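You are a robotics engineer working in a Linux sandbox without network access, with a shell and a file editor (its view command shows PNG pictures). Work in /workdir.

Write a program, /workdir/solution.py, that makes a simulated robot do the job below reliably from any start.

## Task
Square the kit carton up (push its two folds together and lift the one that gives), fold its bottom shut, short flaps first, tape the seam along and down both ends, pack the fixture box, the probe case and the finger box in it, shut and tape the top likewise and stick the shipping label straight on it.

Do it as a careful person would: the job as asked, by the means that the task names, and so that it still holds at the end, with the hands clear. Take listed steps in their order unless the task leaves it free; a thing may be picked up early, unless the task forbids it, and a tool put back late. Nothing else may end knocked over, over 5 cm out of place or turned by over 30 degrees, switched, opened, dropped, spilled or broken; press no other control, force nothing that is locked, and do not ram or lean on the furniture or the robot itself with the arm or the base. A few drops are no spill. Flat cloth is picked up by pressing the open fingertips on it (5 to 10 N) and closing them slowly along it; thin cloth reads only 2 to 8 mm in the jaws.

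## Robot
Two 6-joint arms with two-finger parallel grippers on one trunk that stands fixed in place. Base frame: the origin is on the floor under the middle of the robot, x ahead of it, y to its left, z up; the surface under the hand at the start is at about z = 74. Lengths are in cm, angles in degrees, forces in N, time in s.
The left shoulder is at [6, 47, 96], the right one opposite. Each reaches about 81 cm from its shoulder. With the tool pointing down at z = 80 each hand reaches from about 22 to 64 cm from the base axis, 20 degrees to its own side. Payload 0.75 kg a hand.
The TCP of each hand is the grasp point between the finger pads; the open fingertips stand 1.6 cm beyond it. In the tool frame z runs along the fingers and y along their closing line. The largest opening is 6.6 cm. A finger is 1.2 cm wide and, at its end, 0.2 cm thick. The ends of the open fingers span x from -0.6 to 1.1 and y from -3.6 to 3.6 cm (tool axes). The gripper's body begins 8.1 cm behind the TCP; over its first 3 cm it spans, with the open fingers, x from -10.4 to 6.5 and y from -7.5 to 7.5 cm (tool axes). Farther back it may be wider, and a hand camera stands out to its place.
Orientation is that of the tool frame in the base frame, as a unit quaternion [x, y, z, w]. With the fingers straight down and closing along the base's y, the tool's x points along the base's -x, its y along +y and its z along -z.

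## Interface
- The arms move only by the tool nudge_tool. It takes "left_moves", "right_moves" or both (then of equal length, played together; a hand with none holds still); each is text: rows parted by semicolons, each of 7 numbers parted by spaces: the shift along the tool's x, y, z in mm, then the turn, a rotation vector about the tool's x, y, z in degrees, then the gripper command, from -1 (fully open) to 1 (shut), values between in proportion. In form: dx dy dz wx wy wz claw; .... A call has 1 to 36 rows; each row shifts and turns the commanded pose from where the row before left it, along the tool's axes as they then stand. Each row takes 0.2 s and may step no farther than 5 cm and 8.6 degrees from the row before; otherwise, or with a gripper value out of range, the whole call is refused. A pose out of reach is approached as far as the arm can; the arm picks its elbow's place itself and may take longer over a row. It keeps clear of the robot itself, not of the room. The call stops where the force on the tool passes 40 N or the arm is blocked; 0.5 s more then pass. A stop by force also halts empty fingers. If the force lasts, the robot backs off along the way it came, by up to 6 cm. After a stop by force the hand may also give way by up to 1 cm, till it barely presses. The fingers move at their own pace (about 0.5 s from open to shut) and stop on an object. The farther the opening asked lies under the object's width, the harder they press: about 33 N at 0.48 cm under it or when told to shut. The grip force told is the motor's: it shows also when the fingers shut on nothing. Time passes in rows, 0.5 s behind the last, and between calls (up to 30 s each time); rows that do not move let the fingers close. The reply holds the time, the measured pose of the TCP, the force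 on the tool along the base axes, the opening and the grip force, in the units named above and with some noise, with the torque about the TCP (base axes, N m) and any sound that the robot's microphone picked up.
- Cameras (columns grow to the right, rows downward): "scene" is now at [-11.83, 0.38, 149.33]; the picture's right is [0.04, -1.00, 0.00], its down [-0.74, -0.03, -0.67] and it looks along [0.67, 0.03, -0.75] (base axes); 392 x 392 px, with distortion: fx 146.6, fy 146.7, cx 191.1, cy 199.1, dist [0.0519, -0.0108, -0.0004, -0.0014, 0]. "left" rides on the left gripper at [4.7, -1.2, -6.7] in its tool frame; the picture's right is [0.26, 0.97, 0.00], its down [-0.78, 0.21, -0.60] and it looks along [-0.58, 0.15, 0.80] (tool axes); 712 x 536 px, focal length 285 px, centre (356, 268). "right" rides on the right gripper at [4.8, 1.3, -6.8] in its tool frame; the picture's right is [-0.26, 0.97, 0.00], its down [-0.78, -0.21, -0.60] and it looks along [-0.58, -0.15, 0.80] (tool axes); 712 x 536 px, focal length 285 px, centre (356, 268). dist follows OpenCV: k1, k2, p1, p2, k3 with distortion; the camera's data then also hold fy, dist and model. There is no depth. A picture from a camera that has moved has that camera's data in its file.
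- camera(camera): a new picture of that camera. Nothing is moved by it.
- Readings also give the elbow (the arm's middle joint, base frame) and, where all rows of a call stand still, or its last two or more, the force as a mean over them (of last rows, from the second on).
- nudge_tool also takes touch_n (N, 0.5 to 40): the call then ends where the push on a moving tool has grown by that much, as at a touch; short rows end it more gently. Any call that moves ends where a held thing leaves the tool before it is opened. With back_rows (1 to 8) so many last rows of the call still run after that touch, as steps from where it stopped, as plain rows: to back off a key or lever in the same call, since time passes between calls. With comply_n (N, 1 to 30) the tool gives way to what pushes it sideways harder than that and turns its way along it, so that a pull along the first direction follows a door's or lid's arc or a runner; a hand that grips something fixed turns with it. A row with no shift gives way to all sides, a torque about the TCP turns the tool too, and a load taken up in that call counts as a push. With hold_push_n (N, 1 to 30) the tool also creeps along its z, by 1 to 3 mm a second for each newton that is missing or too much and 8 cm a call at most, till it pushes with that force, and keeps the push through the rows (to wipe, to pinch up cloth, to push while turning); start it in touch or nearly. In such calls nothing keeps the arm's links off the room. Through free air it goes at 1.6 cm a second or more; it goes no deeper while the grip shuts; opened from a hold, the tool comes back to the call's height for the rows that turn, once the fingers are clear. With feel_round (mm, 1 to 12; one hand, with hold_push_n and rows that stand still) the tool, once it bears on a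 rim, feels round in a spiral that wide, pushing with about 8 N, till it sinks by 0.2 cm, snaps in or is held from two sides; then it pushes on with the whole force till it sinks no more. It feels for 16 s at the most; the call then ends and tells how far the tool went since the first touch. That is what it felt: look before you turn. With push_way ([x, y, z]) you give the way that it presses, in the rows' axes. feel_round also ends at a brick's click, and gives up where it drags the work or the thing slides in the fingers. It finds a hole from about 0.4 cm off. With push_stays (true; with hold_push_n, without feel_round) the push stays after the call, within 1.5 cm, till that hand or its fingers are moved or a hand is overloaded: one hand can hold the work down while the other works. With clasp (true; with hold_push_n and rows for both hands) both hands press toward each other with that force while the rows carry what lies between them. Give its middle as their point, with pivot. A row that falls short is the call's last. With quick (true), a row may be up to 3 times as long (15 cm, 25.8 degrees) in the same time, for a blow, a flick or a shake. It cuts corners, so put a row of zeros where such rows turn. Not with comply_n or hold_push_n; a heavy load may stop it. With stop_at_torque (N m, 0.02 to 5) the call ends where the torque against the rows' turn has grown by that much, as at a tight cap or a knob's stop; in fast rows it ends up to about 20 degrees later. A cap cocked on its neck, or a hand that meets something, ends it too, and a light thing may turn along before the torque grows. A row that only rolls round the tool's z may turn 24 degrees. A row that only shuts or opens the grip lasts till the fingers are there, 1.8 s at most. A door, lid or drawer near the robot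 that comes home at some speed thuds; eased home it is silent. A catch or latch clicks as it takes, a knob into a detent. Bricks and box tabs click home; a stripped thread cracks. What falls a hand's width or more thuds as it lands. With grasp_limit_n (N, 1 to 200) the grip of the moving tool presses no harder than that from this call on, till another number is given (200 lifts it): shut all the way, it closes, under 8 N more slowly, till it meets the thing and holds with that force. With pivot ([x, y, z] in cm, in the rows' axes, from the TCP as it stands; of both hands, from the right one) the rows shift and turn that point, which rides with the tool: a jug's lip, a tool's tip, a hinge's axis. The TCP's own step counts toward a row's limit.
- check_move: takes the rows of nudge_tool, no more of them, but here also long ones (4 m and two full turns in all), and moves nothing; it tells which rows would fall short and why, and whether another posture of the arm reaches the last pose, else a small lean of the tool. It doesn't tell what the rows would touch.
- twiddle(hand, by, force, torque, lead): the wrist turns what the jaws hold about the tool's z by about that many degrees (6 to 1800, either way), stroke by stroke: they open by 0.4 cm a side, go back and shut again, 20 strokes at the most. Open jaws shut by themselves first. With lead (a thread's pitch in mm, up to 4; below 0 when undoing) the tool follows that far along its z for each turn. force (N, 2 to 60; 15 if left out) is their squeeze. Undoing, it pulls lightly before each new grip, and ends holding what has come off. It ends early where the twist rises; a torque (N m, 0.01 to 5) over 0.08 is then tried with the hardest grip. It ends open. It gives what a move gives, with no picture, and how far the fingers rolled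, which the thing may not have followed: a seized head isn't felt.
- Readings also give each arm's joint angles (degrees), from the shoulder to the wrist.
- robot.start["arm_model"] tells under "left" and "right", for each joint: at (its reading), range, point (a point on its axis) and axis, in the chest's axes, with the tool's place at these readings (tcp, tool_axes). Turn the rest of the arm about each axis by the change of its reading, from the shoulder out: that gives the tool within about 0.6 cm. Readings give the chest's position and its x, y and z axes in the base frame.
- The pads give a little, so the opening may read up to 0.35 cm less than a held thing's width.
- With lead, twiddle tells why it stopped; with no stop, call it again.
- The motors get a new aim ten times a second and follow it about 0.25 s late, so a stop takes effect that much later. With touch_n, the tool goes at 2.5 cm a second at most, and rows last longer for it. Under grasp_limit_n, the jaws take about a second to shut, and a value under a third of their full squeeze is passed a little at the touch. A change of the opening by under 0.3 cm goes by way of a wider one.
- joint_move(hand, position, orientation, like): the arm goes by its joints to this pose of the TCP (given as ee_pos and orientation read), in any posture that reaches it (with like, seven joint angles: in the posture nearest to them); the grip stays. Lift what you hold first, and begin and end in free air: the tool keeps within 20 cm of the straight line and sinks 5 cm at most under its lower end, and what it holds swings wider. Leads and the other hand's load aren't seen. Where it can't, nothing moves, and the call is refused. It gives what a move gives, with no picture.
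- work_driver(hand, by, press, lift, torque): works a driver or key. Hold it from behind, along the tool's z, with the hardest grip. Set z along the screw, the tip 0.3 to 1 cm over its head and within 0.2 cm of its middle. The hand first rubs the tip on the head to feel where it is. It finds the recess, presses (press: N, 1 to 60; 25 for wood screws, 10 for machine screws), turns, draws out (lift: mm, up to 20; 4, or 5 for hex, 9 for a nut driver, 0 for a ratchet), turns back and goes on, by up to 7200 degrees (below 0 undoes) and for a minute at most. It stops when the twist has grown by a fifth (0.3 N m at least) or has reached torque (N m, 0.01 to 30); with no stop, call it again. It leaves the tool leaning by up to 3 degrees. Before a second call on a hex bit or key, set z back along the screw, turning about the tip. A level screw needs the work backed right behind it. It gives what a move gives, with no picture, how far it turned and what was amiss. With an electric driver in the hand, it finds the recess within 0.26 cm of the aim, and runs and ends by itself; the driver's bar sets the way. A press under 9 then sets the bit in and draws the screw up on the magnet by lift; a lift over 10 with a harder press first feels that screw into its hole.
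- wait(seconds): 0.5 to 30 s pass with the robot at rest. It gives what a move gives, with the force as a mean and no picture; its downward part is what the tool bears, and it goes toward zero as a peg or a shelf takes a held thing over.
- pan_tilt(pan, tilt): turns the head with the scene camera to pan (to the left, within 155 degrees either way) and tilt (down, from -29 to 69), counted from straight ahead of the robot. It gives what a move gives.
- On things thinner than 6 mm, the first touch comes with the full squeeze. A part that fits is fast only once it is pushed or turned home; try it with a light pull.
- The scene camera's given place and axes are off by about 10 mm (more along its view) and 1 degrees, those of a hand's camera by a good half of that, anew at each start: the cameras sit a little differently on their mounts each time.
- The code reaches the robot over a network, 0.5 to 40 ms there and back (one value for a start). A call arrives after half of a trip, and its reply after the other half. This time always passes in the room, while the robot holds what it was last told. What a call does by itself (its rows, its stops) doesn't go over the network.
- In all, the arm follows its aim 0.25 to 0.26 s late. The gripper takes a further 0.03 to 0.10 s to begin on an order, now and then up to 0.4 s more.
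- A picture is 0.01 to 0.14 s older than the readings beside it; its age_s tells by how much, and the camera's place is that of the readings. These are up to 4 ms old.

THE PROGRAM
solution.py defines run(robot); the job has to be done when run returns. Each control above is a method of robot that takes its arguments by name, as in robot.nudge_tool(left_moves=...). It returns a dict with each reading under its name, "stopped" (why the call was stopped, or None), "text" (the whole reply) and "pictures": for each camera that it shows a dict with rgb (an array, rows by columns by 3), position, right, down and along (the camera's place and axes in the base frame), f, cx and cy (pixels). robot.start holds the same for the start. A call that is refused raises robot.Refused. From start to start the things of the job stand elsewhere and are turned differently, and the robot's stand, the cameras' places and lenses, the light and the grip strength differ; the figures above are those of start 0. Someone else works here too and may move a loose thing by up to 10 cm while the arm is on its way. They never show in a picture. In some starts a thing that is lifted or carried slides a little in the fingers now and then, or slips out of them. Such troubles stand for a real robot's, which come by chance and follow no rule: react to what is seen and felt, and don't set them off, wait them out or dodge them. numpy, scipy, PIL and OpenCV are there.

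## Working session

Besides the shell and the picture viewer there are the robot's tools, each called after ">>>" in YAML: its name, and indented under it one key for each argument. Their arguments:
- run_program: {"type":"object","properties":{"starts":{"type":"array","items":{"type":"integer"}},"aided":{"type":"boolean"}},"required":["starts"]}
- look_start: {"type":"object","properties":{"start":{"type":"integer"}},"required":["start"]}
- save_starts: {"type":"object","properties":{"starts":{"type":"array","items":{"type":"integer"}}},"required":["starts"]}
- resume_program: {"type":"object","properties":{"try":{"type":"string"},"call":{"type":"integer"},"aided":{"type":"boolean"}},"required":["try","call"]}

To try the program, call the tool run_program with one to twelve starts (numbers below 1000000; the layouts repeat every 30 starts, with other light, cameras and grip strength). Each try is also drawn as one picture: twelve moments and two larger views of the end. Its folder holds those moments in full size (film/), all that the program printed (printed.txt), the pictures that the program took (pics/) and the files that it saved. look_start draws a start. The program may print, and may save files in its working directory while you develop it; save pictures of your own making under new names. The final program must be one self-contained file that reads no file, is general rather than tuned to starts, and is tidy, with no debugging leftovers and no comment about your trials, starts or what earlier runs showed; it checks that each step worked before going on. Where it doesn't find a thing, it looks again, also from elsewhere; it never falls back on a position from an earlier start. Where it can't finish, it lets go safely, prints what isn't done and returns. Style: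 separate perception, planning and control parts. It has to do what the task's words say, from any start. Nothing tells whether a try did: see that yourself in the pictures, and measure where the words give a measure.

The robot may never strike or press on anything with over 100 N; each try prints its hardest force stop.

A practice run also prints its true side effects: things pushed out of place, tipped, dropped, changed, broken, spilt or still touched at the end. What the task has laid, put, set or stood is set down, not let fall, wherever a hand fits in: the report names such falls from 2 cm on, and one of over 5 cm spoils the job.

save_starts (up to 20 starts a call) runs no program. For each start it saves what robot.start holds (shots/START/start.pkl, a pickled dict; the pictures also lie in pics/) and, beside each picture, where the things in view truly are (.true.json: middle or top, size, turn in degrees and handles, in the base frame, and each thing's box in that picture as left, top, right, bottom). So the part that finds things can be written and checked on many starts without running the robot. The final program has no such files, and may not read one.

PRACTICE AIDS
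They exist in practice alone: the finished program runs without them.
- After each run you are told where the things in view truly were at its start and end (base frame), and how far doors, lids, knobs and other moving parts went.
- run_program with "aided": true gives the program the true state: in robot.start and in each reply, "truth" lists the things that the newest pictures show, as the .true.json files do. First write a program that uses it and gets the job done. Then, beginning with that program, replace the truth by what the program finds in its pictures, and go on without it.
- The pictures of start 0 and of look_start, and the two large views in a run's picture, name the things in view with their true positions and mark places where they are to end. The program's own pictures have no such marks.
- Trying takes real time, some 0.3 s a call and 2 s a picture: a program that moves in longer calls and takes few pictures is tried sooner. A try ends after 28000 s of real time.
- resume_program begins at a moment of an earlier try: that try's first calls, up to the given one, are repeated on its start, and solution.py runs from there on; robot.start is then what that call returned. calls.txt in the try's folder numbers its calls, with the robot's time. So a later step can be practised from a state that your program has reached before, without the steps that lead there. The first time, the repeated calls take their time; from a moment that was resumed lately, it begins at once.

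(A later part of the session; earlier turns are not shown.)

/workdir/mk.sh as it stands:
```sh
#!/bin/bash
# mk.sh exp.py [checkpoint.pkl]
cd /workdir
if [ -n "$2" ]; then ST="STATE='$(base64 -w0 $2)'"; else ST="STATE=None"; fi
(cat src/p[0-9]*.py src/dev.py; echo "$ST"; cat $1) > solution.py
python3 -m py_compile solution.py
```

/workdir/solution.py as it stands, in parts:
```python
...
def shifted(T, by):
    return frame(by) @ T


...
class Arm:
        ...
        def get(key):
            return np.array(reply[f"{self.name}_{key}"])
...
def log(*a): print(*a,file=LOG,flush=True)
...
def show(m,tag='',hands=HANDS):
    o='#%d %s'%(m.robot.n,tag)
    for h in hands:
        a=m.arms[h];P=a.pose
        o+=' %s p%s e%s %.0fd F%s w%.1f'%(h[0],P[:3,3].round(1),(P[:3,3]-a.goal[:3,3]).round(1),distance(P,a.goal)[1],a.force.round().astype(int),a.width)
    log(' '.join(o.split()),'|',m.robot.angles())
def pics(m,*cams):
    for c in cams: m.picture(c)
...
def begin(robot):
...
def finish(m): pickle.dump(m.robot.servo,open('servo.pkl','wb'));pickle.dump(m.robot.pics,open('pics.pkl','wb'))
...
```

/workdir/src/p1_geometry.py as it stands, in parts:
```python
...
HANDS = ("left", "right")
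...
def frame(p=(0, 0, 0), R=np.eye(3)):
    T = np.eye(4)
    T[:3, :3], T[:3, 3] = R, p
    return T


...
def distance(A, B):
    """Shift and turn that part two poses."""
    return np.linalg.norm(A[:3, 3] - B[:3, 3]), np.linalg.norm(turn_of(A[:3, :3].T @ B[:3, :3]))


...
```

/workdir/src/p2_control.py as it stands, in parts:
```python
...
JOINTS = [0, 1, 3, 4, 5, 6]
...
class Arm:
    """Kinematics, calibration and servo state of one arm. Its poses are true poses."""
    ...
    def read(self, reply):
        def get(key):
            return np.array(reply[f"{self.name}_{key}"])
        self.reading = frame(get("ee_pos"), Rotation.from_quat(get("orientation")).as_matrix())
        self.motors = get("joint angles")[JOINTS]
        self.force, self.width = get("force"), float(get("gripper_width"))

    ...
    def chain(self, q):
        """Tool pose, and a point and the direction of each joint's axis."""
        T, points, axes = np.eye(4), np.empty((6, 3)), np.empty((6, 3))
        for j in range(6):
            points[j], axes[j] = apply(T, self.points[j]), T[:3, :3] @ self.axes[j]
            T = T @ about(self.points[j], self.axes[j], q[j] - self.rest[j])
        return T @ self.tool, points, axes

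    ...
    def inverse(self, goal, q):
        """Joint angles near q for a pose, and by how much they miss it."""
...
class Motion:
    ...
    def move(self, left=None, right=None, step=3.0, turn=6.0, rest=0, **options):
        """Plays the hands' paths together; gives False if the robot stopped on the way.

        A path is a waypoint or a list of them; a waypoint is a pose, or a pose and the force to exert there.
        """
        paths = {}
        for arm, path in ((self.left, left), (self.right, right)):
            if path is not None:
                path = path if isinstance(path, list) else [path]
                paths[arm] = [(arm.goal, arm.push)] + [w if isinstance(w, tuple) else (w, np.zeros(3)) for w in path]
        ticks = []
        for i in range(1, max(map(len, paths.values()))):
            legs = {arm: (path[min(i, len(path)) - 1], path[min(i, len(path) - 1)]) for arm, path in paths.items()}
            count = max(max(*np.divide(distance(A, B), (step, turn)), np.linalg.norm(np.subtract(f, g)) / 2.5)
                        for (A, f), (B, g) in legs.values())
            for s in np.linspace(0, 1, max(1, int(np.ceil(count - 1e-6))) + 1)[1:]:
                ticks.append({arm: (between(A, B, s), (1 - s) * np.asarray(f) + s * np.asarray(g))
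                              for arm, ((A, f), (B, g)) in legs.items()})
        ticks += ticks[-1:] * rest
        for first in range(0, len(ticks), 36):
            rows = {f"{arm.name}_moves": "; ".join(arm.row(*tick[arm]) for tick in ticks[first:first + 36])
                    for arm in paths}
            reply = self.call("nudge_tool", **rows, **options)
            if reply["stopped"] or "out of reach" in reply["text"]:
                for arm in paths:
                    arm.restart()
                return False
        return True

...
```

```bash
cd /workdir && cat src/e3.py && cat runs/011_start0/log.txt | cut -c1-220 | tail -40 && cat src/vis0.py && cat shots/0/*.true.json | head -c 5000; ls shots/0 start0/pics; nproc
```

```text
def run(robot):
    b=Bot(robot,DQ0,MODEL0,STATE)
    rng=np.random.default_rng(2);data=[]
    b.move(left=frame([40,35,100],aim(0,90)))
    h='right';K=b.K[h]
    for p,R in (([30,-20,74],aim(45,80)),([32,-5,74],aim(45,50))):
        G=tip(np.add(p,[0,0,10]),R)
        b.r=robot.joint_move(hand=h,position=[float(v) for v in G[:3,3]],orientation=[float(v) for v in Rot.from_matrix(R).as_quat()]);b.sent[h]=G;b.cmd[h]=b.pose(h)
        log(b.r['text'][-300:]);log('jm',b.read(h)[:3,3]-G[:3,3],gap(b.read(h),G))
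        b.move(right=tip(np.add(p,[0,0,1]),R),gr=1,step=1)
        b.move(right=tip(np.add(p,[0,0,-1.2]),R),step=.3)
        q0,_=K.ik(b.sent[h],b.q(h))
        for k in range(24):
            d=np.zeros(6);d[k//4]=[1,0,-1,0][k%4]*[1.5,.5,.7,2,1.5,4][k//4]
            B=K.fk(q0+d);D=inv(b.sent[h])@B;b.sent[h]=B
            row=' '.join('%.3f'%v for v in [*D[:3,3]*10,*Rot.from_matrix(D[:3,:3]).as_rotvec(degrees=True),1])
            b.r=robot.nudge_tool(right_moves=row+'; 0 0 0 0 0 0 1'*4)
            q=K.ik(b.read(h),b.q(h))[0]
            data.append((q0+d,q,b.r.get('right_mean force'),b.r['right_torque']))
            if k%2==0: log(k,q0+d-q,b.r.get('right_mean force'),b.r['right_torque'],b.read(h)[:3,3],b.r['stopped'])
        b.move(right=tip(np.add(p,[0,0,10]),R),step=1)
    pickle.dump(data,open('d.pkl','wb'))
#12 sq10 l p[48.2 16.5 75.7] e[0.1 0. 0.1] 2d F[ 0 25 5] w6.6 r p[ 48.5 -26.2 76. ] e[ 0.4 -0.2 0.1] 2d F[ -2 -28 2] w6.6 | bw=178 lw=2 c[48.3, 3.8, 74.4] y-90 t1
   #13 ! stopped in row 1 (right hand): the arm was blocked (hand on something outside); the commanded pose is now the measured one
#13 sq11 l p[48.2 16.6 75.8] e[0. 0. 0.] 0d F[-4 2 1] w6.6 r p[ 48.5 -26.4 76. ] e[0. 0. 0.] 0d F[-4 -2 1] w6.6 | bw=177 lw=3 c[48.4, 3.7, 74.4] y-90 t1
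   #14 ! stopped in row 6 (right hand): the arm was blocked (hand on something outside); the commanded pose is now the measured one
#14 sq13 l p[48.3 16.6 75.9] e[0. 0. 0.] 0d F[-5 2 0] w6.6 r p[ 49. -26.5 76.4] e[0. 0. 0.] 0d F[-4 -2 0] w6.6 | bw=176 lw=4 c[48.6, 3.7, 74.5] y-89 t1
   #15 ! stopped in row 6 (right hand): the arm was blocked (hand on something outside); the commanded pose is now the measured one
#15 up0.3 l p[48.6 16.6 75.9] e[0. 0. 0.] 0d F[-1 1 0] w6.6 r p[ 49.3 -26.6 77. ] e[0. 0. 0.] 0d F[-6 -2 2] w6.6 | bw=175 lw=5 c[48.9, 3.7, 74.5] y-89 t1
   #16 ! stopped in row 6 (right hand): the arm was blocked (hand on something outside); the commanded pose is now the measured one
#16 up0.6 l p[48.5 16.6 75.9] e[0. 0. 0.] 0d F[-3 3 1] w6.6 r p[ 49. -26.6 76.9] e[0. 0. 0.] 0d F[-5 -3 0] w6.6 | bw=175 lw=5 c[48.7, 3.6, 74.6] y-90 t2
   #17 ! stopped in row 6 (right hand): the arm was blocked (hand on something outside); the commanded pose is now the measured one
#17 up1.0 l p[48.7 16.6 75.9] e[0. 0. 0.] 0d F[-4 3 1] w6.6 r p[ 49.4 -26.5 78. ] e[0. 0. 0.] 0d F[-6 -3 2] w6.6 | bw=175 ft=1 lw=5 c[49.0, 3.7, 74.8] y-89 t2
   #18 ! stopped in row 6 (right hand): the arm was blocked (hand on something outside); the commanded pose is now the measured one
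#18 up1.5 l p[48.7 16.6 76. ] e[0. 0. 0.] 0d F[-3 3 0] w6.6 r p[ 49.2 -26.6 78.1] e[0. 0. 0.] 0d F[-5 -2 0] w6.6 | bw=175 ft=1 lw=5 c[48.9, 3.7, 74.9] y-90 t3
   #19 ! stopped in row 6 (right hand): the arm was blocked (hand on something outside); the commanded pose is now the measured one
#19 up2.5 l p[48.5 16.6 75.9] e[0. 0. 0.] 0d F[-7 5 1] w6.6 r p[ 49.6 -26.4 79.9] e[0. 0. 0.] 0d F[-6 -2 0] w6.6 | bw=171 ft=1 lw=9 c[48.8, 3.7, 75.0] y-89 t3
from scipy.optimize import least_squares
def cam_frame(p): return frame(p['position'],Rot.from_matrix(np.c_[p['right'],p['down'],p['along']]).as_matrix())
def rays(p,uv):
    uv=np.asarray(uv,float).reshape(-1,2)
    if 'dist' in p:
        K=np.array([[p['f'],0,p['cx']],[0,p.get('fy',p['f']),p['cy']],[0,0,1]])
        xy=cv2.undistortPoints(uv[:,None],K,np.asarray(p['dist'],float))[:,0]
    else: xy=(uv-[p['cx'],p['cy']])/p['f']
    d=np.c_[xy,np.ones(len(xy))]; return d/np.linalg.norm(d,axis=1)[:,None]
def project(p,C,P):
    d=apply(inv(C),np.atleast_2d(P)); xy=d[:,:2]/np.maximum(d[:,2:],1e-3)
    if 'dist' in p:
        k1,k2,p1,p2,k3=p['dist'];r2=np.minimum((xy**2).sum(1,keepdims=True),4);x,y=xy[:,:1],xy[:,1:]
        xy=xy*(1+k1*r2+k2*r2**2+k3*r2**3)+np.c_[2*p1*x*y+p2*(r2+2*x*x),p1*(r2+2*y*y)+2*p2*x*y]
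    return xy*[p['f'],p.get('fy',p['f'])]+[p['cx'],p['cy']]
def twist(v): return frame(v[:3],Rot.from_rotvec(np.radians(v[3:6])).as_matrix())
EDGES=[(a,b,3-a-b,sa,sb) for a,b in ((0,1),(1,2),(2,0)) for sa in(-1,1) for sb in(-1,1)]
EA=np.array([np.eye(3)[a]*sa for a,b,c,sa,sb in EDGES]);EB=np.array([np.eye(3)[b]*sb for a,b,c,sa,sb in EDGES]);EC=np.cross(EA,EB)
def outline_gap(Ts,halves,C,D):
    """signed angle from rays D (camera frame) to each box's outline: array boxes x rays"""
    B=inv(C)@Ts; R=B[:,:3,:3]; eye=-np.einsum('nji,nj->ni',R,B[:,:3,3])
    fa=eye@EA.T>halves@abs(EA).T; fb=eye@EB.T>halves@abs(EB).T
    n=np.cross((EA+EB)*halves[:,None]-eye[:,None],EC)
    n*=np.sign((n*(EA+EB)).sum(-1))[...,None]/np.linalg.norm(n,axis=-1,keepdims=True)
    g=np.einsum('nij,nej->nei',R,n)@D.T
    return np.where((fa!=fb)[...,None],g,-1).max(1)
def draw_boxes(im,p,C,Ts,halves,col=(0,255,0),k=1):
    for T,h in zip(Ts,halves):
        for a,b,c in zip(EA,EB,EC):
            P=apply(T,((a+b)+np.linspace(-1,1,12)[:,None]*c)*h); ok=apply(inv(C),P)[:,2]>1
            if ok.sum()>1: cv2.polylines(im,[np.clip((project(p,C,P[ok])+.5)*k*16-8,-1e6,1e6).astype(np.int32)],False,col,1,cv2.LINE_AA,4)
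LEN,WID,TH=24.,17.,.35
def carton(T,skew,flaps=None,hl=5.05,hs=4.7,fl=8.5,slot=.3):
    """T: frame at middle of the front wall; x to the left end, y toward the back wall (when square), z to the top."""
    flaps=flaps or {}
    u=np.array([np.cos(np.radians(skew)),np.sin(np.radians(skew)),0])*[-1,1,1]
    Ts=[];H=[]
    for name,mid,along,half,h in (('f',np.zeros(3),X,LEN/2,hl),('b',u*WID,-X,LEN/2,hl),('l',X*LEN/2+u*WID/2,u,WID/2,hs),('r',-X*LEN/2+u*WID/2,-u,WID/2,hs)):
        W=T@frame(mid,np.c_[along,np.cross(Z,along),Z])
        Ts.append(W);H.append([half,TH/2,h])
        for end,s in (('b',-1),('t',1)):
            Ts.append(W@frame(Z*s*h,rot(X,-s*flaps.get(name+end,0)))@frame(Z*s*fl/2));H.append([half-slot,TH/2,fl/2])
    return np.array(Ts),np.array(H)
shots/0:
pics
start.pkl

start0/pics:
000_left.json
000_left.png
000_right.json
000_right.png
000_scene.json
000_scene.png
2cat: 'shots/0/*.true.json': No such file or directory
```

View /workdir/start0/pics/000_scene.png

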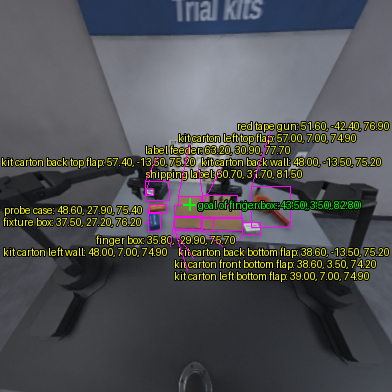

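```bash
cd /workdir && ls shots/0/pics; python3 -c "
import json,glob
for f in sorted(glob.glob('shots/0/pics/*scene.true.json')):
    d=json.load(open(f))
    for t in (d if isinstance(d,list) else d.get('things',d)): print({k:v for k,v in t.items() if k!='box'})
"; cat runs/011_start0/printed.txt | tail; ls runs/011_start0 runs/010_start0; ls src; cat runs/011_start0/*.py 2>/dev/null | tail -30; tail -32 solution.py | cut -c1-250
```

```text
000_left.json
000_left.png
000_left.true.json
000_right.json
000_right.png
000_right.true.json
000_scene.json
000_scene.png
000_scene.true.json
{'name': 'kit carton', 'centre': [48.0, 3.5, 74.2], 'size': [24.0, 10.1, 0.4], 'yaw': -90.0, 'tilt': 0, 'foot_top_z': [74.0, 74.3]}
{'name': 'fixture box', 'centre': [37.5, 27.2, 76.2], 'size': [9.5, 5.5, 4.5], 'yaw': -162.0, 'tilt': 0, 'foot_top_z': [74.0, 78.5]}
{'name': 'kit carton inside', 'top': [43.5, 3.5, 82.8], 'size': [22.8, 15.8], 'yaw': -90.0}
{'name': 'probe case', 'centre': [48.6, 27.9, 75.4], 'size': [10.5, 4.2, 2.8], 'yaw': -80.0, 'tilt': 0, 'foot_top_z': [74.0, 76.8]}
{'name': 'finger box', 'centre': [35.8, -29.9, 75.7], 'size': [8.0, 5.0, 3.4], 'yaw': -81.0, 'tilt': 0, 'foot_top_z': [74.0, 77.4]}
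{'name': 'shipping label', 'centre': [60.7, 31.7, 81.5], 'size': [7.6, 11.4, 0.0], 'yaw': -107.0, 'tilt': 0, 'foot_top_z': [81.4, 81.6]}
{'name': 'kit carton back bottom flap', 'centre': [38.6, -13.5, 75.2], 'handles': [[35.1, -17.4, 75.2]], 'moves': 'turns', 'axis': [0.0, -1.0, 0.0], 'pivot': [42.9, -13.5, 75.2], 'now': 0.0, 'shut_open': [90.0, 0.0]}
{'name': 'kit carton back wall', 'centre': [48.0, -13.5, 75.2], 'moves': 'turns', 'axis': [-1.0, 0.0, 0.0], 'pivot': [48.0, -25.5, 75.0], 'now': 178.0, 'shut_open': [90.0, 0.0]}
{'name': 'kit carton front bottom flap', 'centre': [38.6, 3.5, 74.2], 'handles': [[35.1, 7.4, 74.2]], 'moves': 'turns', 'axis': [0.0, 1.0, 0.0], 'pivot': [42.9, 3.5, 74.2], 'now': 0.0, 'shut_open': [90.0, 0.0]}
{'name': 'kit carton left bottom flap', 'centre': [39.0, 7.0, 74.9], 'handles': [[35.5, 4.3, 75.0]], 'moves': 'turns', 'axis': [0.0, -1.0, 0.03], 'pivot': [43.3, 7.0, 74.9], 'now': 0.0, 'shut_open': [90.0, 0.0]}
{'name': 'kit carton left wall', 'centre': [48.0, 7.0, 74.9], 'moves': 'turns', 'axis': [-1.0, 0.0, 0.0], 'pivot': [48.0, -1.5, 75.0], 'now': 2.0, 'shut_open': [90.0, 0.0]}
{'name': 'kit carton back top flap', 'centre': [57.4, -13.5, 75.2], 'handles': [[60.9, -13.5, 75.2]], 'moves': 'turns', 'axis': [0.0, 1.0, 0.0], 'pivot': [53.1, -13.5, 75.2], 'now': 0.0, 'shut_open': [90.0, 0.0]}
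{'name': 'label feeder', 'centre': [63.2, 30.9, 77.7], 'size': [12.0, 11.8, 7.5], 'yaw': -107.0, 'tilt': 0, 'foot_top_z': [74.0, 81.5]}
{'name': 'kit carton left top flap', 'centre': [57.0, 7.0, 74.9], 'handles': [[60.5, 7.0, 74.9]], 'moves': 'turns', 'axis': [0.0, 1.0, -0.03], 'pivot': [52.7, 7.0, 74.9], 'now': 0.0, 'shut_open': [90.0, 0.0]}
{'name': 'kit carton front top flap', 'centre': [57.4, 3.5, 74.2], 'handles': [[60.9, 3.5, 74.2]], 'moves': 'turns', 'axis': [0.0, -1.0, 0.0], 'pivot': [53.1, 3.5, 74.2], 'now': 0.0, 'shut_open': [90.0, 0.0]}
{'name': 'red tape gun', 'centre': [51.6, -42.4, 76.9], 'size': [30.7, 12.5, 5.8], 'yaw': 26.0, 'tilt': 0, 'foot_top_z': [74.0, 79.8], 'handles': [[43.9, -48.0, 76.9]]}
runs/010_start0:
calls.txt
ck_a.pkl
ck_b.pkl
film
film.png
log.txt
pics
printed.txt
solution.py

runs/011_start0:
calls.txt
film
film.png
log.txt
pics
pics.pkl
printed.txt
servo.pkl
solution.py
base0.py
base1.py
dev.py
e1.py
e2.py
e3.py
p1_geometry.py
p2_control.py
vis0.py
def pics(m,*cams):
    for c in cams: m.picture(c)
def checkpoint(m,name,**extra):
    pickle.dump(dict(n=m.robot.n,arms={h:a.__dict__ for h,a in m.arms.items()},extra=extra),open('ck_%s.pkl'%name,'wb'));log('CHECKPOINT',name,m.robot.n)
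def begin(robot):
    spy=Spy(robot)
    if STATE:
        st=pickle.loads(base64.b64decode(STATE));spy.n=st['n'];m=Motion.__new__(Motion);m.robot=spy;m.arms={};m.reply=robot.start
        for h in HANDS: m.arms[h]=Arm.__new__(Arm);m.arms[h].__dict__.update(st['arms'][h]);m.arms[h].read(robot.start)
        m.left,m.right=m.arms['left'],m.arms['right'];m.extra=st['extra']
    else:
        m=Motion(spy)
        for h,a in m.arms.items(): a.offset=np.array(DQ0[h]);a.mount=twist(CAM0[h]);m.synchronise(a)
    spy.m=m
    return m
def finish(m): pickle.dump(m.robot.servo,open('servo.pkl','wb'));pickle.dump(m.robot.pics,open('pics.pkl','wb'))
DQ0=dict(right=[-1.67,0.03,-0.07,3.68,1.2,0.72],left=[0,0.89,-1.31,-0.74,2.22,-0.14])
CAM0=dict(right=[0.08,0.02,-0.12,0.2,0.53,0.62],left=[-0.39,0.36,-1.55,-0.11,0.26,0.12])
STATE='gASVnxAAAAAAAAB9lCiMAW6USwuMBGFybXOUfZQojARsZWZ0lH2UKIwEbmFtZZRoBIwEc2lkZZRLAYwEcmVzdJSMFm51bXB5Ll9jb3JlLm11bHRpYXJyYXmUjAxfcmVjb25zdHJ1Y3SUk5SMBW51bXB5lIwHbmRhcnJheZSTlEsAhZRDAWKUh5RSlChLAUsGhZRoDIwFZHR5cGWUk5SMAmY4lImIh5RSlChLA4wBPJROTk5K/////0r/////SwB0lGKJQzAzMzMzM7NBQFK4HoXrURhAZmZmZma2WEAAAAAAAAAAABSuR+F6FFNAH4XrUbieQUCUdJRijAZsaW1pdHOUaAtoDksAhZRoEIeUUpQoSwFLBksChpRoGIlDYAAAAAAA4GXAAAAAAADgZUAAAAAAAABawAAAAAAAgFFAAAAAAAAAAEAAAAAAAEBmQAAAAAAA4GXAAAAAAADgZUAAAAAAAEBawAAAAAAAgF9AAAAAAADgZcAAAAAAAOBlQJR0lGKMBnBvaW50c5RoC2gOSwCFlGgQh5RSlChLAUsGSwOGlGgYiUOQ4XoUrkfhF0AAAAAAAIBHQM3MzMzMzFZA4XoUrkfhF0AAAAAAAIBHQAAAAAAAAFhASOF6FK7HKkA9CtejcN1EQM3MzMzMTF9ApHA9CtcjPUBI4XoUroc+QDMzMzMzA15AwvUoXI+CQkBxPQrXo/A4QK5H4XoUXl1ACtejcD1qQkBSuB6F6xE5QAAAAAAAwFpAlHSUYowEYXhlc5RoC2gOSwCFlGgQh5RSlChLAUsGSwOGlGgYiUOQAAAAAAAAAAAAAAAAAAAAAAAAAAAAAPC/1tm+ba6J4j8if02uYBXqPwAAAAAAAAAA1tm+ba6J4j8if02uYBXqPwAAAAAAAAAAWfQsiQ806b/wHJiFF+nhP8+TQxcvftA/tb4wbK6J4j8rWB2sYBXqPxMAtRj3Nhq/40i2mvw5kj/dy9lqx82Jv6V5kkYN/u8/lHSUYowEdG9vbJRoC2gOSwCFlGgQh5RSlChLAUsESwSGlGgYiUOArkOc98r+77+nxGD8tkNhP6A/X/wZcpG/9ihcj8JVQkAlIMK64AVfP7TV7qFW/+8/EuWVirq8iT9xPQrXozA5QC7EMwOveJE/OCLoP9iqiT8KRlH+Kf7vvwAAAAAAYFhAAAAAAAAAAAAAAAAAAAAAAAAAAAAAAAAAAAAAAAAA8D+UdJRijAZvZmZzZXSUaAtoDksAhZRoEIeUUpQoSwFLBoWUaBiJQzAAAAAAAAAAAHsUrkfheuw/9ihcj8L19L+uR+F6FK7nv8P1KFyPwgFA7FG4HoXrwb+UdJRijAVtb3VudJRoC2gOSwCFlGgQh5RSlChLAUsESwSGlGgYiUOAU9PdzuX/7z8zG38OYTFhv3njX/UnlHI/9ihcj8L12L+vvDHRGx9hP7XbGIn3/+8/fR0j6WCIXz8K16NwPQrXP79bSlJfmHK/pcNLBoRgX79s9O+K5v/vP83MzMzMzPi/AAAAAAAAAAAAAAAAAAAAAAAAAAAAAAAAAAAAAAAA8D+UdJRijAdy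ZWFkaW5nlGgLaA5LAIWUaBCHlFKUKEsBSwRLBIaUaBiJQ4D6jsEJkoqhvyJVIwak+e8/cBnVI+rpkz9I4XoUridIQASH6RoQke4/VXGzZ0Wxoz+Ia6FOfMfSvx+F61G4XjBA07R0IQLQ0r+gzQndinSBPwdV7H/Ile6/XI/C9Sj8UkAAAAAAAAAAAAAAAAAAAAAAAAAAAAAAAAAAAAAAAADwP5R0lGKMBm1vdG9yc5RoC2gOSwCFlGgQh5RSlChLAUsGhZRoGIlDMJqZmZmZmT5AZmZmZmbmRUDNzMzMzAxVQGZmZmZmZjRAAAAAAAAARkDNzMzMzMxRwJR0lGKMBWZvcmNllGgLaA5LAIWUaBCHlFKUKEsBSwOFlGgYiUMYzczMzMzM/D8zMzMzM7M2QJqZmZmZmSRAlHSUYowFd2lkdGiUR0AaPXCj1wo9jARzZW50lGgLaA5LAIWUaBCHlFKUKEsBSwRLBIaUaBiJQ4ApF1EG9KFXv6blP6K//+8/Yu77jemKfz9MJ6EK6MlGQFaYica0yu0/eIpNkawDcT/Wj1YhUlzXv0DagpMW2SRA91qbT6lc179o5NkGoDV7PytZmGqFyu2/4iuRom1XU0AAAAAAAAAAAAAAAAAAAAAAAAAAAAAAAAAAAAAAAADwP5R0lGKMBGdvYWyUaAtoDksAhZRoEIeUUpQoSwFLBEsEhpRoGIlDgNA8wGN2i3s8/v//////7z+wBJWtKc1mvAAAAAAAAEhAFb9IR93o7j/Jg42S+FelPJAGk8F9kNC/XQ0Zmv5hMECMBpPBfZDQv3agR5qkEE88Dr9IR93o7r/oI6JQfOBSQAAAAAAAAAAAAAAAAAAAAAAAAAAAAAAAAAAAAAAAAPA/lHSUYowLZ29hbF9hbmdsZXOUaAtoDksAhZRoEIeUUpQoSwFLBoWUaBiJQzAFLG04EjM/QF6FuLawY0ZAgFb3COWyVEARPm1zheExQASNfIRo+0ZAu+3JqeSmUcCUdJRijARwdXNolGgLaA5LAIWUaBCHlFKUKEsBSwOFlGgYiUMYAAAAAAAAAAAAAAAAAAAiwAAAAAAAAAjAlHSUYowEbG9hZJRoC2gOSwCFlGgQh5RSlChLAUsEhZRoGIlDIAAAAAAAAAAAAAAAAAAAAAAAAAAAAAAAAAAAAAAAAAAAlHSUYowFc2xhY2uUaAtoDksAhZRoEIeUUpQoSwFLBoWUaBiJQzAAAAAAAADwPwAAAAAAAPA/AAAAAAAA8L+sXocABA3fvwAAAAAAAPA/AAAAAAAA8D+UdJRijAR0cmltlGgLaA5LAIWUaBCHlFKUKEsBSwaFlGgYiUMwAAAAAAAAAAAAAAAAAAAAAAAAAAAAAAAAAAAAAAAAAAAAAAAAAAAAAAAAAAAAAAAAlHSUYowEY2xhd5RHv/AAAAAAAAB1jAVyaWdodJR9lChoBmiPaAdK/////2gIaAtoDksAhZRoEIeUUpQoSwFLBoWUaBiJQzDsUbgehatKQFK4HoXr0TdACtejcD1aUkB7FK5H4XqEP7gehetRCFVAzczMzMyMSkCUdJRiaB1oC2gOSwCFlGgQh5RSlChLAUsGSwKGlGgYiUNgAAAAAADgZcAAAAAAAOBlQAAAAAAAAFrAAAAAAACAUUAAAAAAAAAAQAAAAAAAQGZAAAAAAADgZcAAAAAAAOBlQAAAAAAAQFrAAAAAAACAX0AAAAAAAOBlwAAAAAAA4GVAlHSUYmgkaAtoDksAhZRoEIeUUpQoSwFLBksDhpRoGIlDkOF6FK5H4RdAAAAAAACAR8Bcj8L1KMxWQOF6FK5H4RdAAAAAAACAR8AAAAAAAABYQPUoXI/CdTBAFK5H4Xp0QMDC9Shcj0JeQMzMzMzMTDxAPQrXo3D9MMDhehSuR6FdQFyPwvUoHEFAj8L1KFwPIsBxPQrXo1BdQClcj8L1CEFA9ihcj8J1IsDC9Shcj7JaQJR0lGJoK2gLaA5LAIWUaBCHlFKUKEsBSwZLA4aUaBiJQ5AAAAAAAAAAAAAAAAAAAAAAAAAAAAAA8D+a8SL91qvpvxVhhinJGuM/AAAAAAAAAACa8SL91qvpvxVhhinJGuM/AAAAAAAAAABz9iBR0PPiP63QZl+Zd+k/2dGzvDodwL+Gp4X01qvpv/8xHSPJGuM/IvPFtxs3Kj9hkdfF3X2Nv8yo2ofQdJO/5U6G7av977+UdJRiaDJoC2gOSwCFlGgQh5RSlChLAUsESwSGlGgYiUOAOUmgwS//779WiYnED7xtv6N6wM4F44u/uB6F61H4QED+n0q/Fpxrv2UxVY54/u8/xiMCVw17k79SuB6F69EiwFkXAK/kBYw/mvp3x4Zuk78xFqABwv3vv8P1KFyPUlhAAAAAAAAAAAAA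AAAAAAAAAAAAAAAAAAAAAAAAAAAA8D+UdJRiaDloC2gOSwCFlGgQh5RSlChLAUsGhZRoGIlDMLgehetRuPq/uB6F61G4nj/sUbgeheuxv3E9CtejcA1AMzMzMzMz8z8K16NwPQrnP5R0lGJoQGgLaA5LAIWUaBCHlFKUKEsBSwRLBIaUaBiJQ4Ao2lB/K//vP1+BELasIIa//t5nPoX7gj97FK5H4Xq0Pwt9InOaMYY//FNicXj/7z/eOjK7OC9sv3sUrkfhepQ/oH5clrfngr8oBd4WIwFtPwKIcICZ/+8/uB6F61G4vr8AAAAAAAAAAAAAAAAAAAAAAAAAAAAAAAAAAAAAAADwP5R0lGJoR2gLaA5LAIWUaBCHlFKUKEsBSwRLBIaUaBiJQ4BgN45/gDCxP1/d9il57e+/QF2ZUrcVaT9xPQrXo9BHQFfFEMUUKu2/gEJ0coXDrr8U6tbRmA7aPylcj8L1qDnAAhNeHH/82b/YflzLFNqev0SUhDU/Ou2/7FG4HoXbUkAAAAAAAAAAAAAAAAAAAAAAAAAAAAAAAAAAAAAAAADwP5R0lGJoTmgLaA5LAIWUaBCHlFKUKEsBSwaFlGgYiUMwmpmZmZmZMUAAAAAAAEBDQAAAAAAAwFhAAAAAAABAQkCamZmZmVlEQJqZmZmZ+VnAlHSUYmhVaAtoDksAhZRoEIeUUpQoSwFLA4WUaBiJQxiamZmZmZkTwAAAAAAAADfAmpmZmZmZEUCUdJRiaFxHQBo9cKPXCj1oXWgLaA5LAIWUaBCHlFKUKEsBSwRLBIaUaBiJQ4AXOH5sbzm3P3rjkRTq3e+/g2/dqQ6lgb8QJEBn0zxHQO1nrzc5Tuy/iU+TbReltb+d/tQ6rlvdP2229k1ExjTACfwrD1hI3b+84ekUs2ehvzz6aMDobuy/loz2ja0wU0AAAAAAAAAAAAAAAAAAAAAAAAAAAAAAAAAAAAAAAADwP5R0lGJoZGgLaA5LAIWUaBCHlFKUKEsBSwRLBIaUaBiJQ4Bgx/AasJulvAEAAAAAAPC/bzIdF+qfgzwAAAAAAABIQGvXLTB5AO2/po7kmD8IgLxYmDd3LQzbP+T0TR91vzrAV5g3dy0M278+Oj/h9L2CvG3XLTB5AO2/6tQ0CG/hUkAAAAAAAAAAAAAAAAAAAAAAAAAAAAAAAAAAAAAAAADwP5R0lGJoa2gLaA5LAIWUaBCHlFKUKEsBSwaFlGgYiUMwATdWAL5jL0Cniaon9kxDQL98rLDXtVhAOyTXbW3BQkCRhuQNrOpEQBA3N5ybpVnAlHSUYmhyaAtoDksAhZRoEIeUUpQoSwFLA4WUaBiJQxgAAAAAAAAAAAAAAAAAACJAAAAAAAAAAACUdJRiaHloC2gOSwCFlGgQh5RSlChLAUsEhZRoGIlDIAAAAAAAAAAAAAAAAAAAAAAAAAAAAAAAAAAAAAAAAAAAlHSUYmiAaAtoDksAhZRoEIeUUpQoSwFLBoWUaBiJQzAAAAAAAADwPwAAAAAAAPA/AAAAAAAA8L+qzbNxYELoPwAAAAAAAPC/AAAAAAAA8D+UdJRiaIdoC2gOSwCFlGgQh5RSlChLAUsGhZRoGIlDMAAAAAAAAAAAAAAAAAAAAAAAAAAAAAAAAAAAAAAAAAAAAAAAAAAAAAAAAAAAAAAAAJR0lGJojke/8AAAAAAAAHV1jAVleHRyYZR9lHUu'
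def run(robot):
    m=begin(robot);L,R=m.left,m.right
    RL=pointing(-90,75,0);RR=pointing(90,65)
    low=[.6,0,1.4];front=[-.6,0,1.4]
    l0,r0=L.pose,R.pose
    for f in (10,11.5,13):
        m.move((l0,-f*Y-Z),(r0,f*Y),step=.3);show(m,'sq%d'%f)
    for dz in (.3,.6,1,1.5,2.5):
        m.move((l0,-f*Y-Z),(shifted(r0,dz*Z),f*Y),step=.3);show(m,'up%.1f'%dz)
    pics(m,'right','left')
    finish(m)
        o+=' %s p%s e%s %.0fd F%s w%.1f'%(h[0],P[:3,3].round(1),(P[:3,3]-a.goal[:3,3]).round(1),distance(P,a.goal)[1],a.force.round().astype(int),a.width)
    log(' '.join(o.split()),'|',m.robot.angles())
def pics(m,*cams):
    for c in cams: m.picture(c)
def checkpoint(m,name,**extra):
    pickle.dump(dict(n=m.robot.n,arms={h:a.__dict__ for h,a in m.arms.items()},extra=extra),open('ck_%s.pkl'%name,'wb'));log('CHECKPOINT',name,m.robot.n)
def begin(robot):
    spy=Spy(robot)
    if STATE:
        st=pickle.loads(base64.b64decode(STATE));spy.n=st['n'];m=Motion.__new__(Motion);m.robot=spy;m.arms={};m.reply=robot.start
        for h in HANDS: m.arms[h]=Arm.__new__(Arm);m.arms[h].__dict__.update(st['arms'][h]);m.arms[h].read(robot.start)
        m.left,m.right=m.arms['left'],m.arms['right'];m.extra=st['extra']
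    else:
        m=Motion(spy)
        for h,a in m.arms.items(): a.offset=np.array(DQ0[h]);a.mount=twist(CAM0[h]);m.synchronise(a)
    spy.m=m
    return m
def finish(m): pickle.dump(m.robot.servo,open('servo.pkl','wb'));pickle.dump(m.robot.pics,open('pics.pkl','wb'))
DQ0=dict(right=[-1.67,0.03,-0.07,3.68,1.2,0.72],left=[0,0.89,-1.31,-0.74,2.22,-0.14])
CAM0=dict(right=[0.08,0.02,-0.12,0.2,0.53,0.62],left=[-0.39,0.36,-1.55,-0.11,0.26,0.12])
STATE='gASVnxAAAAAAAAB9lCiMAW6USwuMBGFybXOUfZQojARsZWZ0lH2UKIwEbmFtZZRoBIwEc2lkZZRLAYwEcmVzdJSMFm51bXB5Ll9jb3JlLm11bHRpYXJyYXmUjAxfcmVjb25zdHJ1Y3SUk5SMBW51bXB5lIwHbmRhcnJheZSTlEsAhZRDAWKUh5RSlChLAUsGhZRoDIwFZHR5cGWUk5SMAmY4lImIh5RSlChLA4wBPJROTk5K///
def run(robot):
    m=begin(robot);L,R=m.left,m.right
    RL=pointing(-90,75,0);RR=pointing(90,65)
    low=[.6,0,1.4];front=[-.6,0,1.4]
    l0,r0=L.pose,R.pose
    for f in (10,11.5,13):
        m.move((l0,-f*Y-Z),(r0,f*Y),step=.3);show(m,'sq%d'%f)
    for dz in (.3,.6,1,1.5,2.5):
        m.move((l0,-f*Y-Z),(shifted(r0,dz*Z),f*Y),step=.3);show(m,'up%.1f'%dz)
    pics(m,'right','left')
    finish(m)
```

```bash
cd /workdir && ls runs/008_start0 runs/009_start0 runs/007_start0 runs/006_start0; cat runs/010_start0/log.txt | cut -c1-200 | head -30; grep -v '^STATE' runs/010_start0/solution.py | tail -25 | cut -c1-200; cat runs/011_start0/calls.txt | cut -c1-200 | tail -5
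```

```text
runs/006_start0:
calls.txt
ck_a.pkl
film
film.png
log.pkl
log.txt
pics
printed.txt
solution.py

runs/007_start0:
calls.txt
ck_a.pkl
film
film.png
log.pkl
log.txt
pics
printed.txt
solution.py

runs/008_start0:
calls.txt
film
film.png
log.pkl
log.txt
pics
printed.txt
solution.py

runs/009_start0:
calls.txt
d.pkl
film
film.png
log.txt
pics
printed.txt
solution.py
#3 l p[48. 19.4 87.4] e[-0. 0.1 0. ] 0d F[-8 3 0] w6.6 r p[ 48. -29.1 85.4] e[ 0. -0. 0.1] 0d F[-6 -2 0] w6.6 | bw=178 lw=2 c[48.0, 3.5, 74.2] y-90 t0
#4 l p[48.1 17.4 77.4] e[ 0.1 -0.1 0. ] 0d F[-6 5 2] w6.6 r p[ 47.9 -27.9 77.2] e[-0.1 -0.1 -0.1] 0d F[-5 -2 3] w6.6 | bw=178 lw=2 c[48.0, 3.5, 74.2] y-90 t0
#4 settled l p[48.1 17.4 77.4] e[ 0.1 -0.1 0. ] 0d F[-6 5 2] w6.6 r p[ 47.9 -27.9 77.2] e[-0.1 -0.1 -0.1] 0d F[-5 -2 3] w6.6 | bw=178 lw=2 c[48.0, 3.5, 74.2] y-90 t0
#5 down l p[48. 17.2 75.6] e[0. 0.3 0.1] 1d F[-9 7 9] w6.6 r p[ 48. -27.6 75.8] e[ 0. -0.4 0.2] 1d F[-11 -5 13] w6.5 | bw=178 lw=2 c[48.0, 3.5, 74.2] y-90 t0
#6 near l p[48.1 17.2 75.5] e[0.1 0.8 0. ] 1d F[-12 9 9] w6.5 r p[ 48.1 -27.6 75.8] e[ 0.1 -0.8 0.2] 0d F[-11 -7 14] w6.5 | bw=178 lw=2 c[48.0, 3.5, 74.2] y-90 t0
#7 sq3 l p[48.1 16.5 75.6] e[0.1 0.2 0.1] 1d F[-7 12 5] w6.6 r p[ 47.9 -26.1 75.8] e[-0.1 0.6 0.3] 1d F[-7 -6 4] w6.6 | bw=178 lw=2 c[48.1, 3.8, 74.2] y-90 t0
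#8 sq6 l p[48.1 16.5 75.6] e[0.1 0.1 0.1] 1d F[-6 19 8] w6.6 r p[ 48. -26.1 75.8] e[-0. 0.7 0.3] 2d F[ -5 -15 5] w6.6 | bw=178 lw=2 c[48.1, 3.8, 74.2] y-90 t0
#9 sq9 l p[48.1 16.5 75.6] e[0.1 0.1 0.1] 2d F[ 2 23 10] w6.6 r p[ 48.1 -26. 75.8] e[0.1 0.7 0.3] 2d F[ -5 -23 4] w6.6 | bw=178 lw=2 c[48.1, 3.8, 74.3] y-90 t0
CHECKPOINT a 11
#12 a2 l p[48.1 16.5 75.6] e[0.1 0.1 0.1] 2d F[ 2 23 10] w6.5 r p[ 48. -26. 76.] e[0. 0.7 0. ] 2d F[ 4 -20 -4] w6.6 | bw=178 lw=2 rw=2 c[48.1, 3.8, 74.3] y-90 t0
#13 a4 l p[48.1 16.5 75.6] e[0.1 0.1 0.1] 2d F[-4 23 10] w6.5 r p[ 48. -26.1 76.6] e[0. 0.6 0.1] 3d F[ 5 -17 -4] w6.6 | bw=178 lw=2 rw=2 c[48.2, 3.8, 74.5] y-90 t1
#14 a7 l p[48.1 16.5 75.6] e[0.1 0.1 0.1] 2d F[-7 19 9] w6.5 r p[ 47.9 -26.1 77.6] e[-0.1 0.5 0.2] 3d F[ 0 -12 -4] w6.6 | bw=178 lw=2 rw=2 c[48.1, 3.8, 74.8] y-91 t3
#15 a10 l p[48.1 16.5 75.6] e[0.1 0.1 0.1] 2d F[-2 15 8] w6.5 r p[ 48. -26. 78.5] e[0. 0.5 0.2] 2d F[ 0 -11 -5] w6.6 | bw=178 lw=2 rw=2 c[48.2, 3.8, 75.0] y-90 t4
#16 a15 l p[48.1 16.5 75.6] e[0.1 0.1 0.1] 1d F[-5 14 9] w6.5 r p[ 48.2 -25.9 79.9] e[0.2 0.3 0.2] 2d F[ 0 -7 -3] w6.6 | bw=178 lw=2 rw=2 c[48.2, 3.8, 75.5] y-90 t6
#17 a25 l p[48.1 16.5 75.6] e[0.1 0.1 0.1] 1d F[-5 11 6] w6.6 r p[ 48.2 -25.4 82.7] e[ 0.2 -0.3 0.1] 2d F[ 0 -10 -4] w6.6 | bw=178 lw=2 rw=2 c[48.2, 4.0, 76.2] y-90 t10
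#18 a40 l p[48.2 16.6 75.6] e[0.2 0.2 0.1] 1d F[-2 7 7] w6.6 r p[ 48.9 -24.6 86.4] e[ 0.9 -1.8 0.1] 2d F[ -1 -14 -1] w6.6 | bw=178 lw=2 rw=2 c[48.4, 4.2, 77.4] y-89 t15
CHECKPOINT b 21
        for h,a in m.arms.items(): a.offset=np.array(DQ0[h]);a.mount=twist(CAM0[h]);m.synchronise(a)
    spy.m=m
    return m
def finish(m): pickle.dump(m.robot.pics,open('pics.pkl','wb'))
DQ0=dict(right=[-1.67,0.03,-0.07,3.68,1.2,0.72],left=[0,0.89,-1.31,-0.74,2.22,-0.14])
CAM0=dict(right=[0.08,0.02,-0.12,0.2,0.53,0.62],left=[-0.39,0.36,-1.55,-0.11,0.26,0.12])
def run(robot):
    m=begin(robot);L,R=m.left,m.right
    RL=pointing(-90,75,0);RR=pointing(90,65)
    m.move(tip_at([48,19,86],RL),tip_at([48,-28.5,84],RR));show(m)
    m.move(tip_at([48,17.2,76.0],RL),tip_at([48,-27.2,76.0],RR),step=1.5);show(m)
    m.settle(L,R);show(m,'settled')
    low=[.6,0,1.4];front=[-.6,0,1.4]
    dn=-3*Z
    m.move((tip_at([48,17.2,74],RL,low),dn),(tip_at([48,-27.2,74],RR,low),dn),step=.5);show(m,'down')
    m.move((tip_at([48,16.6,74],RL,low),dn),(tip_at([48,-26.7,74],RR,low),dn),step=.3);show(m,'near')
    for f in (3,6,9):
        m.move((tip_at([48,16.6,74],RL,low),dn-f*Y),(tip_at([48,-26.7,74],RR,low),f*Y),step=.3);show(m,'sq%d'%f)
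    pics(m,'right','left')
    checkpoint(m,'a')
    for a,f in ((2,9),(4,8),(7,6),(10,5),(15,4),(25,3),(40,2)):
        u=np.array([0,-cos(a),sin(a)])
        m.move((L.goal,dn-f*Y),(tip_at(np.array([48,-8.5,74.3])+17.1*u,RR,front),f*Y+1*Z),step=.4);show(m,'a%d'%a)
    pics(m,'right','left','scene')
    checkpoint(m,'b')
17 22.8 s nudge_tool
18 24.8 s nudge_tool
19 26.7 s nudge_tool
20 26.7 s camera
21 26.8 s camera
```

```bash
cd /workdir && cat > /tmp/st.py <<'E'
import pickle,numpy as np
exec(open('/workdir/src/p1_geometry.py').read());exec(open('/workdir/src/p2_control.py').read())
np.set_printoptions(precision=2,suppress=True,linewidth=200)
st=pickle.load(open('/workdir/shots/0/start.pkl','rb'))
A=Arm('right',st)
d=pickle.load(open('/workdir/runs/009_start0/d.pkl','rb'))
E=[];TT=[]
for qc,q,F,T in d:
    if F is None: continue
    P,pts,ax=A.chain(np.array(q))
    tau=(np.cross(P[:3,3]-pts,F)*ax).sum(1)/100+ax@np.array(T)
    E.append(qc-q);TT.append(tau)
E=np.array(E);TT=np.array(TT)
print(len(E))
for j in range(6):
    for s in (slice(0,24),slice(24,48)):
        x=E[s,j];y=TT[s,j];k,c=np.polyfit(x,y,1);print(j,'K Nm/rad %.1f'%(-k*57.3),'c %.2f'%c,'res %.2f'%np.std(y-k*x-c),'range',np.ptp(x).round(2))
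E
python3 /tmp/st.py
```

```text
48
0 K Nm/rad 52.3 c -0.49 res 0.12 range 1.27
0 K Nm/rad 23.7 c -0.10 res 0.15 range 0.79
1 K Nm/rad 90.2 c -0.09 res 0.32 range 0.97
1 K Nm/rad 129.1 c -0.21 res 0.39 range 1.06
2 K Nm/rad 128.0 c -0.29 res 0.51 range 0.95
2 K Nm/rad 168.4 c -0.31 res 0.43 range 0.97
3 K Nm/rad 6.1 c 0.09 res 0.07 range 1.44
3 K Nm/rad 2.5 c 0.03 res 0.06 range 3.03
4 K Nm/rad 33.6 c -0.19 res 0.21 range 1.14
4 K Nm/rad 50.1 c -0.02 res 0.13 range 0.89
5 K Nm/rad -0.6 c 0.02 res 0.06 range 1.58
5 K Nm/rad -1.3 c 0.02 res 0.04 range 2.69
```

```bash
cd /workdir && cat > /tmp/st2.py <<'E'
import pickle,numpy as np
exec(open('/workdir/src/p1_geometry.py').read());exec(open('/workdir/src/p2_control.py').read())
np.set_printoptions(precision=2,suppress=True,linewidth=200)
st=pickle.load(open('/workdir/shots/0/start.pkl','rb'))
for f in ('runs/010_start0/ck_a.pkl','runs/010_start0/ck_b.pkl'):
  c=pickle.load(open(f,'rb'))
  for h in HANDS:
    A=Arm(h,st);A.__dict__.update(c['arms'][h])
    qc,_=A.inverse(A.sent,A.motors);q,_=A.inverse(A.reading,A.motors)
    P,pts,ax=A.chain(q);tau=(np.cross(P[:3,3]-pts,A.force)*ax).sum(1)/100
    print(h,'q',q,'e',qc-q,'tau',tau,'F',A.force,'lead cm',A.sent[:3,3]-A.reading[:3,3],distance(A.sent,A.reading))
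for s in pickle.load(open('runs/011_start0/servo.pkl','rb')):
    h,sent,p,o,qq,F,T,push,load=s;A=Arm(h,st);q=np.array(qq)[JOINTS];q,_=A.inverse(frame(p,Rotation.from_quat(o).as_matrix()),q);qc,_=A.inverse(sent,q)
    P,pts,ax=A.chain(q);tau=(np.cross(P[:3,3]-pts,F)*ax).sum(1)/100+ax@np.array(T)
    print(h,'e',qc-q,'tau',tau,'K',-tau/np.radians(qc-q),F,T,distance(sent,P))
E
python3 /tmp/st2.py
```

```text
left q [ 30.56  43.86  84.14  20.39  44.03 -71.11] e [ 6.03 -0.46 -1.3   4.55 -0.97  1.04] tau [-10.16  -3.35   0.98  -2.57   0.68   0.  ] F [ 1.8 22.7 10.3] lead cm [-2.73 -5.95  1.43] (np.float64(6.697440850390726), np.float64(4.756465971269568))
right q [  17.61   38.52   98.88   36.32   40.72 -103.78] e [ 5.14 -0.54 -1.18  4.1   0.31  0.87] tau [-8.54  0.36  3.69 -2.58  0.3  -0.  ] F [ -4.9 -23.    4.4] lead cm [-1.15  4.89  1.33] (np.float64(5.193490660681862), np.float64(3.6149460719742366))
left q [ 30.81  43.85  84.09  19.    43.84 -70.09] e [ 1.86 -0.27 -0.91  0.54 -0.04  0.03] tau [-2.19 -2.62  0.16 -0.51  0.7  -0.  ] F [-2.4  6.9  7.2] lead cm [-0.47 -1.85  0.71] (np.float64(2.0380222854750176), np.float64(1.9655258310016663))
right q [ 19.72  27.4   93.49  26.13  52.8  -87.47] e [ 4.05 -1.61 -1.28  1.63 -0.25  1.19] tau [-5.7   0.94  2.26 -2.09  0.49 -0.  ] F [ -1.4 -14.1  -0.7] lead cm [-0.8   3.78  2.22] (np.float64(4.454125356145782), np.float64(3.738641378295129))
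left e [ 6.16 -0.9  -1.36  4.81 -1.    1.53] tau [-9.41  0.07  3.63 -4.07  1.56 -1.1 ] K [ 87.53   4.48 153.03  48.42  88.95  41.11] [-0.5, 25.2, 5.2] [0.52, -0.07, -1.13] (np.float64(6.989719767680145), np.float64(4.951222735088389))
right e [ 6.82 -0.73 -1.32  4.79  0.7   1.16] tau [-10.06   0.99   3.54  -4.19  -0.31  -1.01] K [ 84.46  77.27 154.11  50.04  24.96  49.84] [-2.1, -27.6, 2.5] [-0.44, -0.02, 1.1] (np.float64(6.773559724751037), np.float64(4.746762029931609))
```

```bash
cd /workdir && sed -i 's/^STIFFNESS = .*/STIFFNESS = np.array([86, 200, 160, 49, 49, 45])  # N m per radian/' src/p2_control.py && sed -i 's#np.linalg.norm(np.subtract(f, g)) / 2.5#np.linalg.norm(np.subtract(f, g)) / 5#' src/p2_control.py && cat > src/e4.py <<'E'
def run(robot):
    m=begin(robot);L,R=m.left,m.right
    l0,r0=L.pose,R.pose
    L.push=-20*Y;R.push=20*Y
    f=24
    for dz in (0,.3,.6,1,1.5,2,2.5,3,4,5):
        ok=m.move((l0,-f*Y-2*Z),(shifted(r0,dz*Z),f*Y),step=.1,rest=5);show(m,'up%.1f'%dz)
        log('    lead',distance(L.sent,L.reading)[0].round(1),distance(R.sent,R.reading)[0].round(1))
    pics(m,'right','left')
    finish(m)
E
./mk.sh src/e4.py runs/010_start0/ck_a.pkl
```

```text
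(no output)
```

>>> resume_program:
  try: "010_start0"
  call: 11
  aided: true

```text
start 0: the program ran to its end; ended at 40 s after 12 calls; force stops 0; side effects: pk carton is still touched; pk carton right is still touched; pk carton left is still touched; picture: runs/012_start0/film.png
truly, at the start (base frame, cm): kit carton middle [48.0, 3.5, 74.2], turned -90.0 degrees; fixture box middle [37.5, 27.2, 76.2], turned -162.0 degrees; kit carton inside top [43.5, 3.5, 82.8], turned -90.0 degrees; probe case middle [48.6, 27.9, 75.4], turned -80.0 degrees; finger box middle [35.8, -29.9, 75.7], turned -81.0 degrees; shipping label middle [60.7, 31.7, 81.5], turned -107.0 degrees; kit carton back bottom flap middle [38.6, -13.5, 75.2], turned to 0.0 degrees (shut 90.0, open 0.0); kit carton back wall middle [48.0, -13.5, 75.2], turned to 178.0 degrees (shut 90.0, open 0.0); kit carton front bottom flap middle [38.6, 3.5, 74.2], turned to 0.0 degrees (shut 90.0, open 0.0); kit carton left bottom flap middle [39.0, 7.0, 74.9], turned to 0.0 degrees (shut 90.0, open 0.0); kit carton left wall middle [48.0, 7.0, 74.9], turned to 2.0 degrees (shut 90.0, open 0.0); kit carton back top flap middle [57.4, -13.5, 75.2], turned to 0.0 degrees (shut 90.0, open 0.0); label feeder middle [63.2, 30.9, 77.7], turned -107.0 degrees; kit carton left top flap middle [57.0, 7.0, 74.9], turned to 0.0 degrees (shut 90.0, open 0.0); kit carton front top flap middle [57.4, 3.5, 74.2], turned to 0.0 degrees (shut 90.0, open 0.0); red tape gun middle [51.6, -42.4, 76.9], turned 26.0 degrees
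truly, at the end (base frame, cm): kit carton middle [48.6, 3.8, 75.9], turned -91.0 degrees; fixture box middle [37.5, 27.2, 76.2], turned -162.0 degrees; kit carton inside top [44.1, 5.0, 84.4], turned -91.0 degrees; probe case middle [48.6, 27.9, 75.4], turned -80.0 degrees; finger box middle [35.8, -29.9, 75.7], turned -81.0 degrees; shipping label middle [60.7, 31.7, 81.5], turned -107.0 degrees; kit carton left wall middle [48.6, 7.4, 76.1], turned to 2.1 degrees (shut 90.0, open 0.0); kit carton right wall middle [48.3, -16.5, 79.0], turned to 2.1 degrees (shut 90.0, open 0.0); kit carton left bottom flap middle [39.7, 7.5, 76.0], turned to 0.0 degrees (shut 90.0, open 0.0); kit carton left top flap middle [57.6, 7.2, 76.1], turned to 0.0 degrees (shut 90.0, open 0.0); kit carton back wall middle [48.4, -12.9, 79.2], turned to 177.9 degrees (shut 90.0, open 0.0); kit carton right top flap middle [57.3, -16.6, 79.1], turned to -0.0 degrees (shut 90.0, open 0.0); kit carton right bottom flap middle [39.3, -16.4, 79.0], turned to -0.0 degrees (shut 90.0, open 0.0); kit carton front bottom flap middle [39.2, 3.9, 75.8], turned to -0.0 degrees (shut 90.0, open 0.0); kit carton front top flap middle [58.0, 3.7, 75.9], turned to 0.3 degrees (shut 90.0, open 0.0); kit carton back top flap middle [57.7, -13.0, 79.3], turned to 0.0 degrees (shut 90.0, open 0.0)
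truly, parts that move: kit carton back bottom flap turns from 90 (shut) to 0 (open) degrees: 0 at the start, 0 to 0 on the way, 0 at the end; kit carton back wall turns from 90 (shut) to 0 (open) degrees: 178 at the start, 177.9 to 178 on the way, 177.9 at the end; kit carton front bottom flap turns from 90 (shut) to 0 (open) degrees: 0 at the start, 0 to 0 on the way, -0 at the end; kit carton left bottom flap turns from 90 (shut) to 0 (open) degrees: 0 at the start, 0 to 0 on the way, 0 at the end; kit carton left wall turns from 90 (shut) to 0 (open) degrees: 2 at the start, 2 to 2.1 on the way, 2.1 at the end; kit carton back top flap turns from 90 (shut) to 0 (open) degrees: 0 at the start, 0 to 0 on the way, 0 at the end; kit carton left top flap turns from 90 (shut) to 0 (open) degrees: 0 at the start, 0 to 0 on the way, 0 at the end; kit carton front top flap turns from 90 (shut) to 0 (open) degrees: 0 at the start, 0 to 0.4 on the way, 0.3 at the end
```

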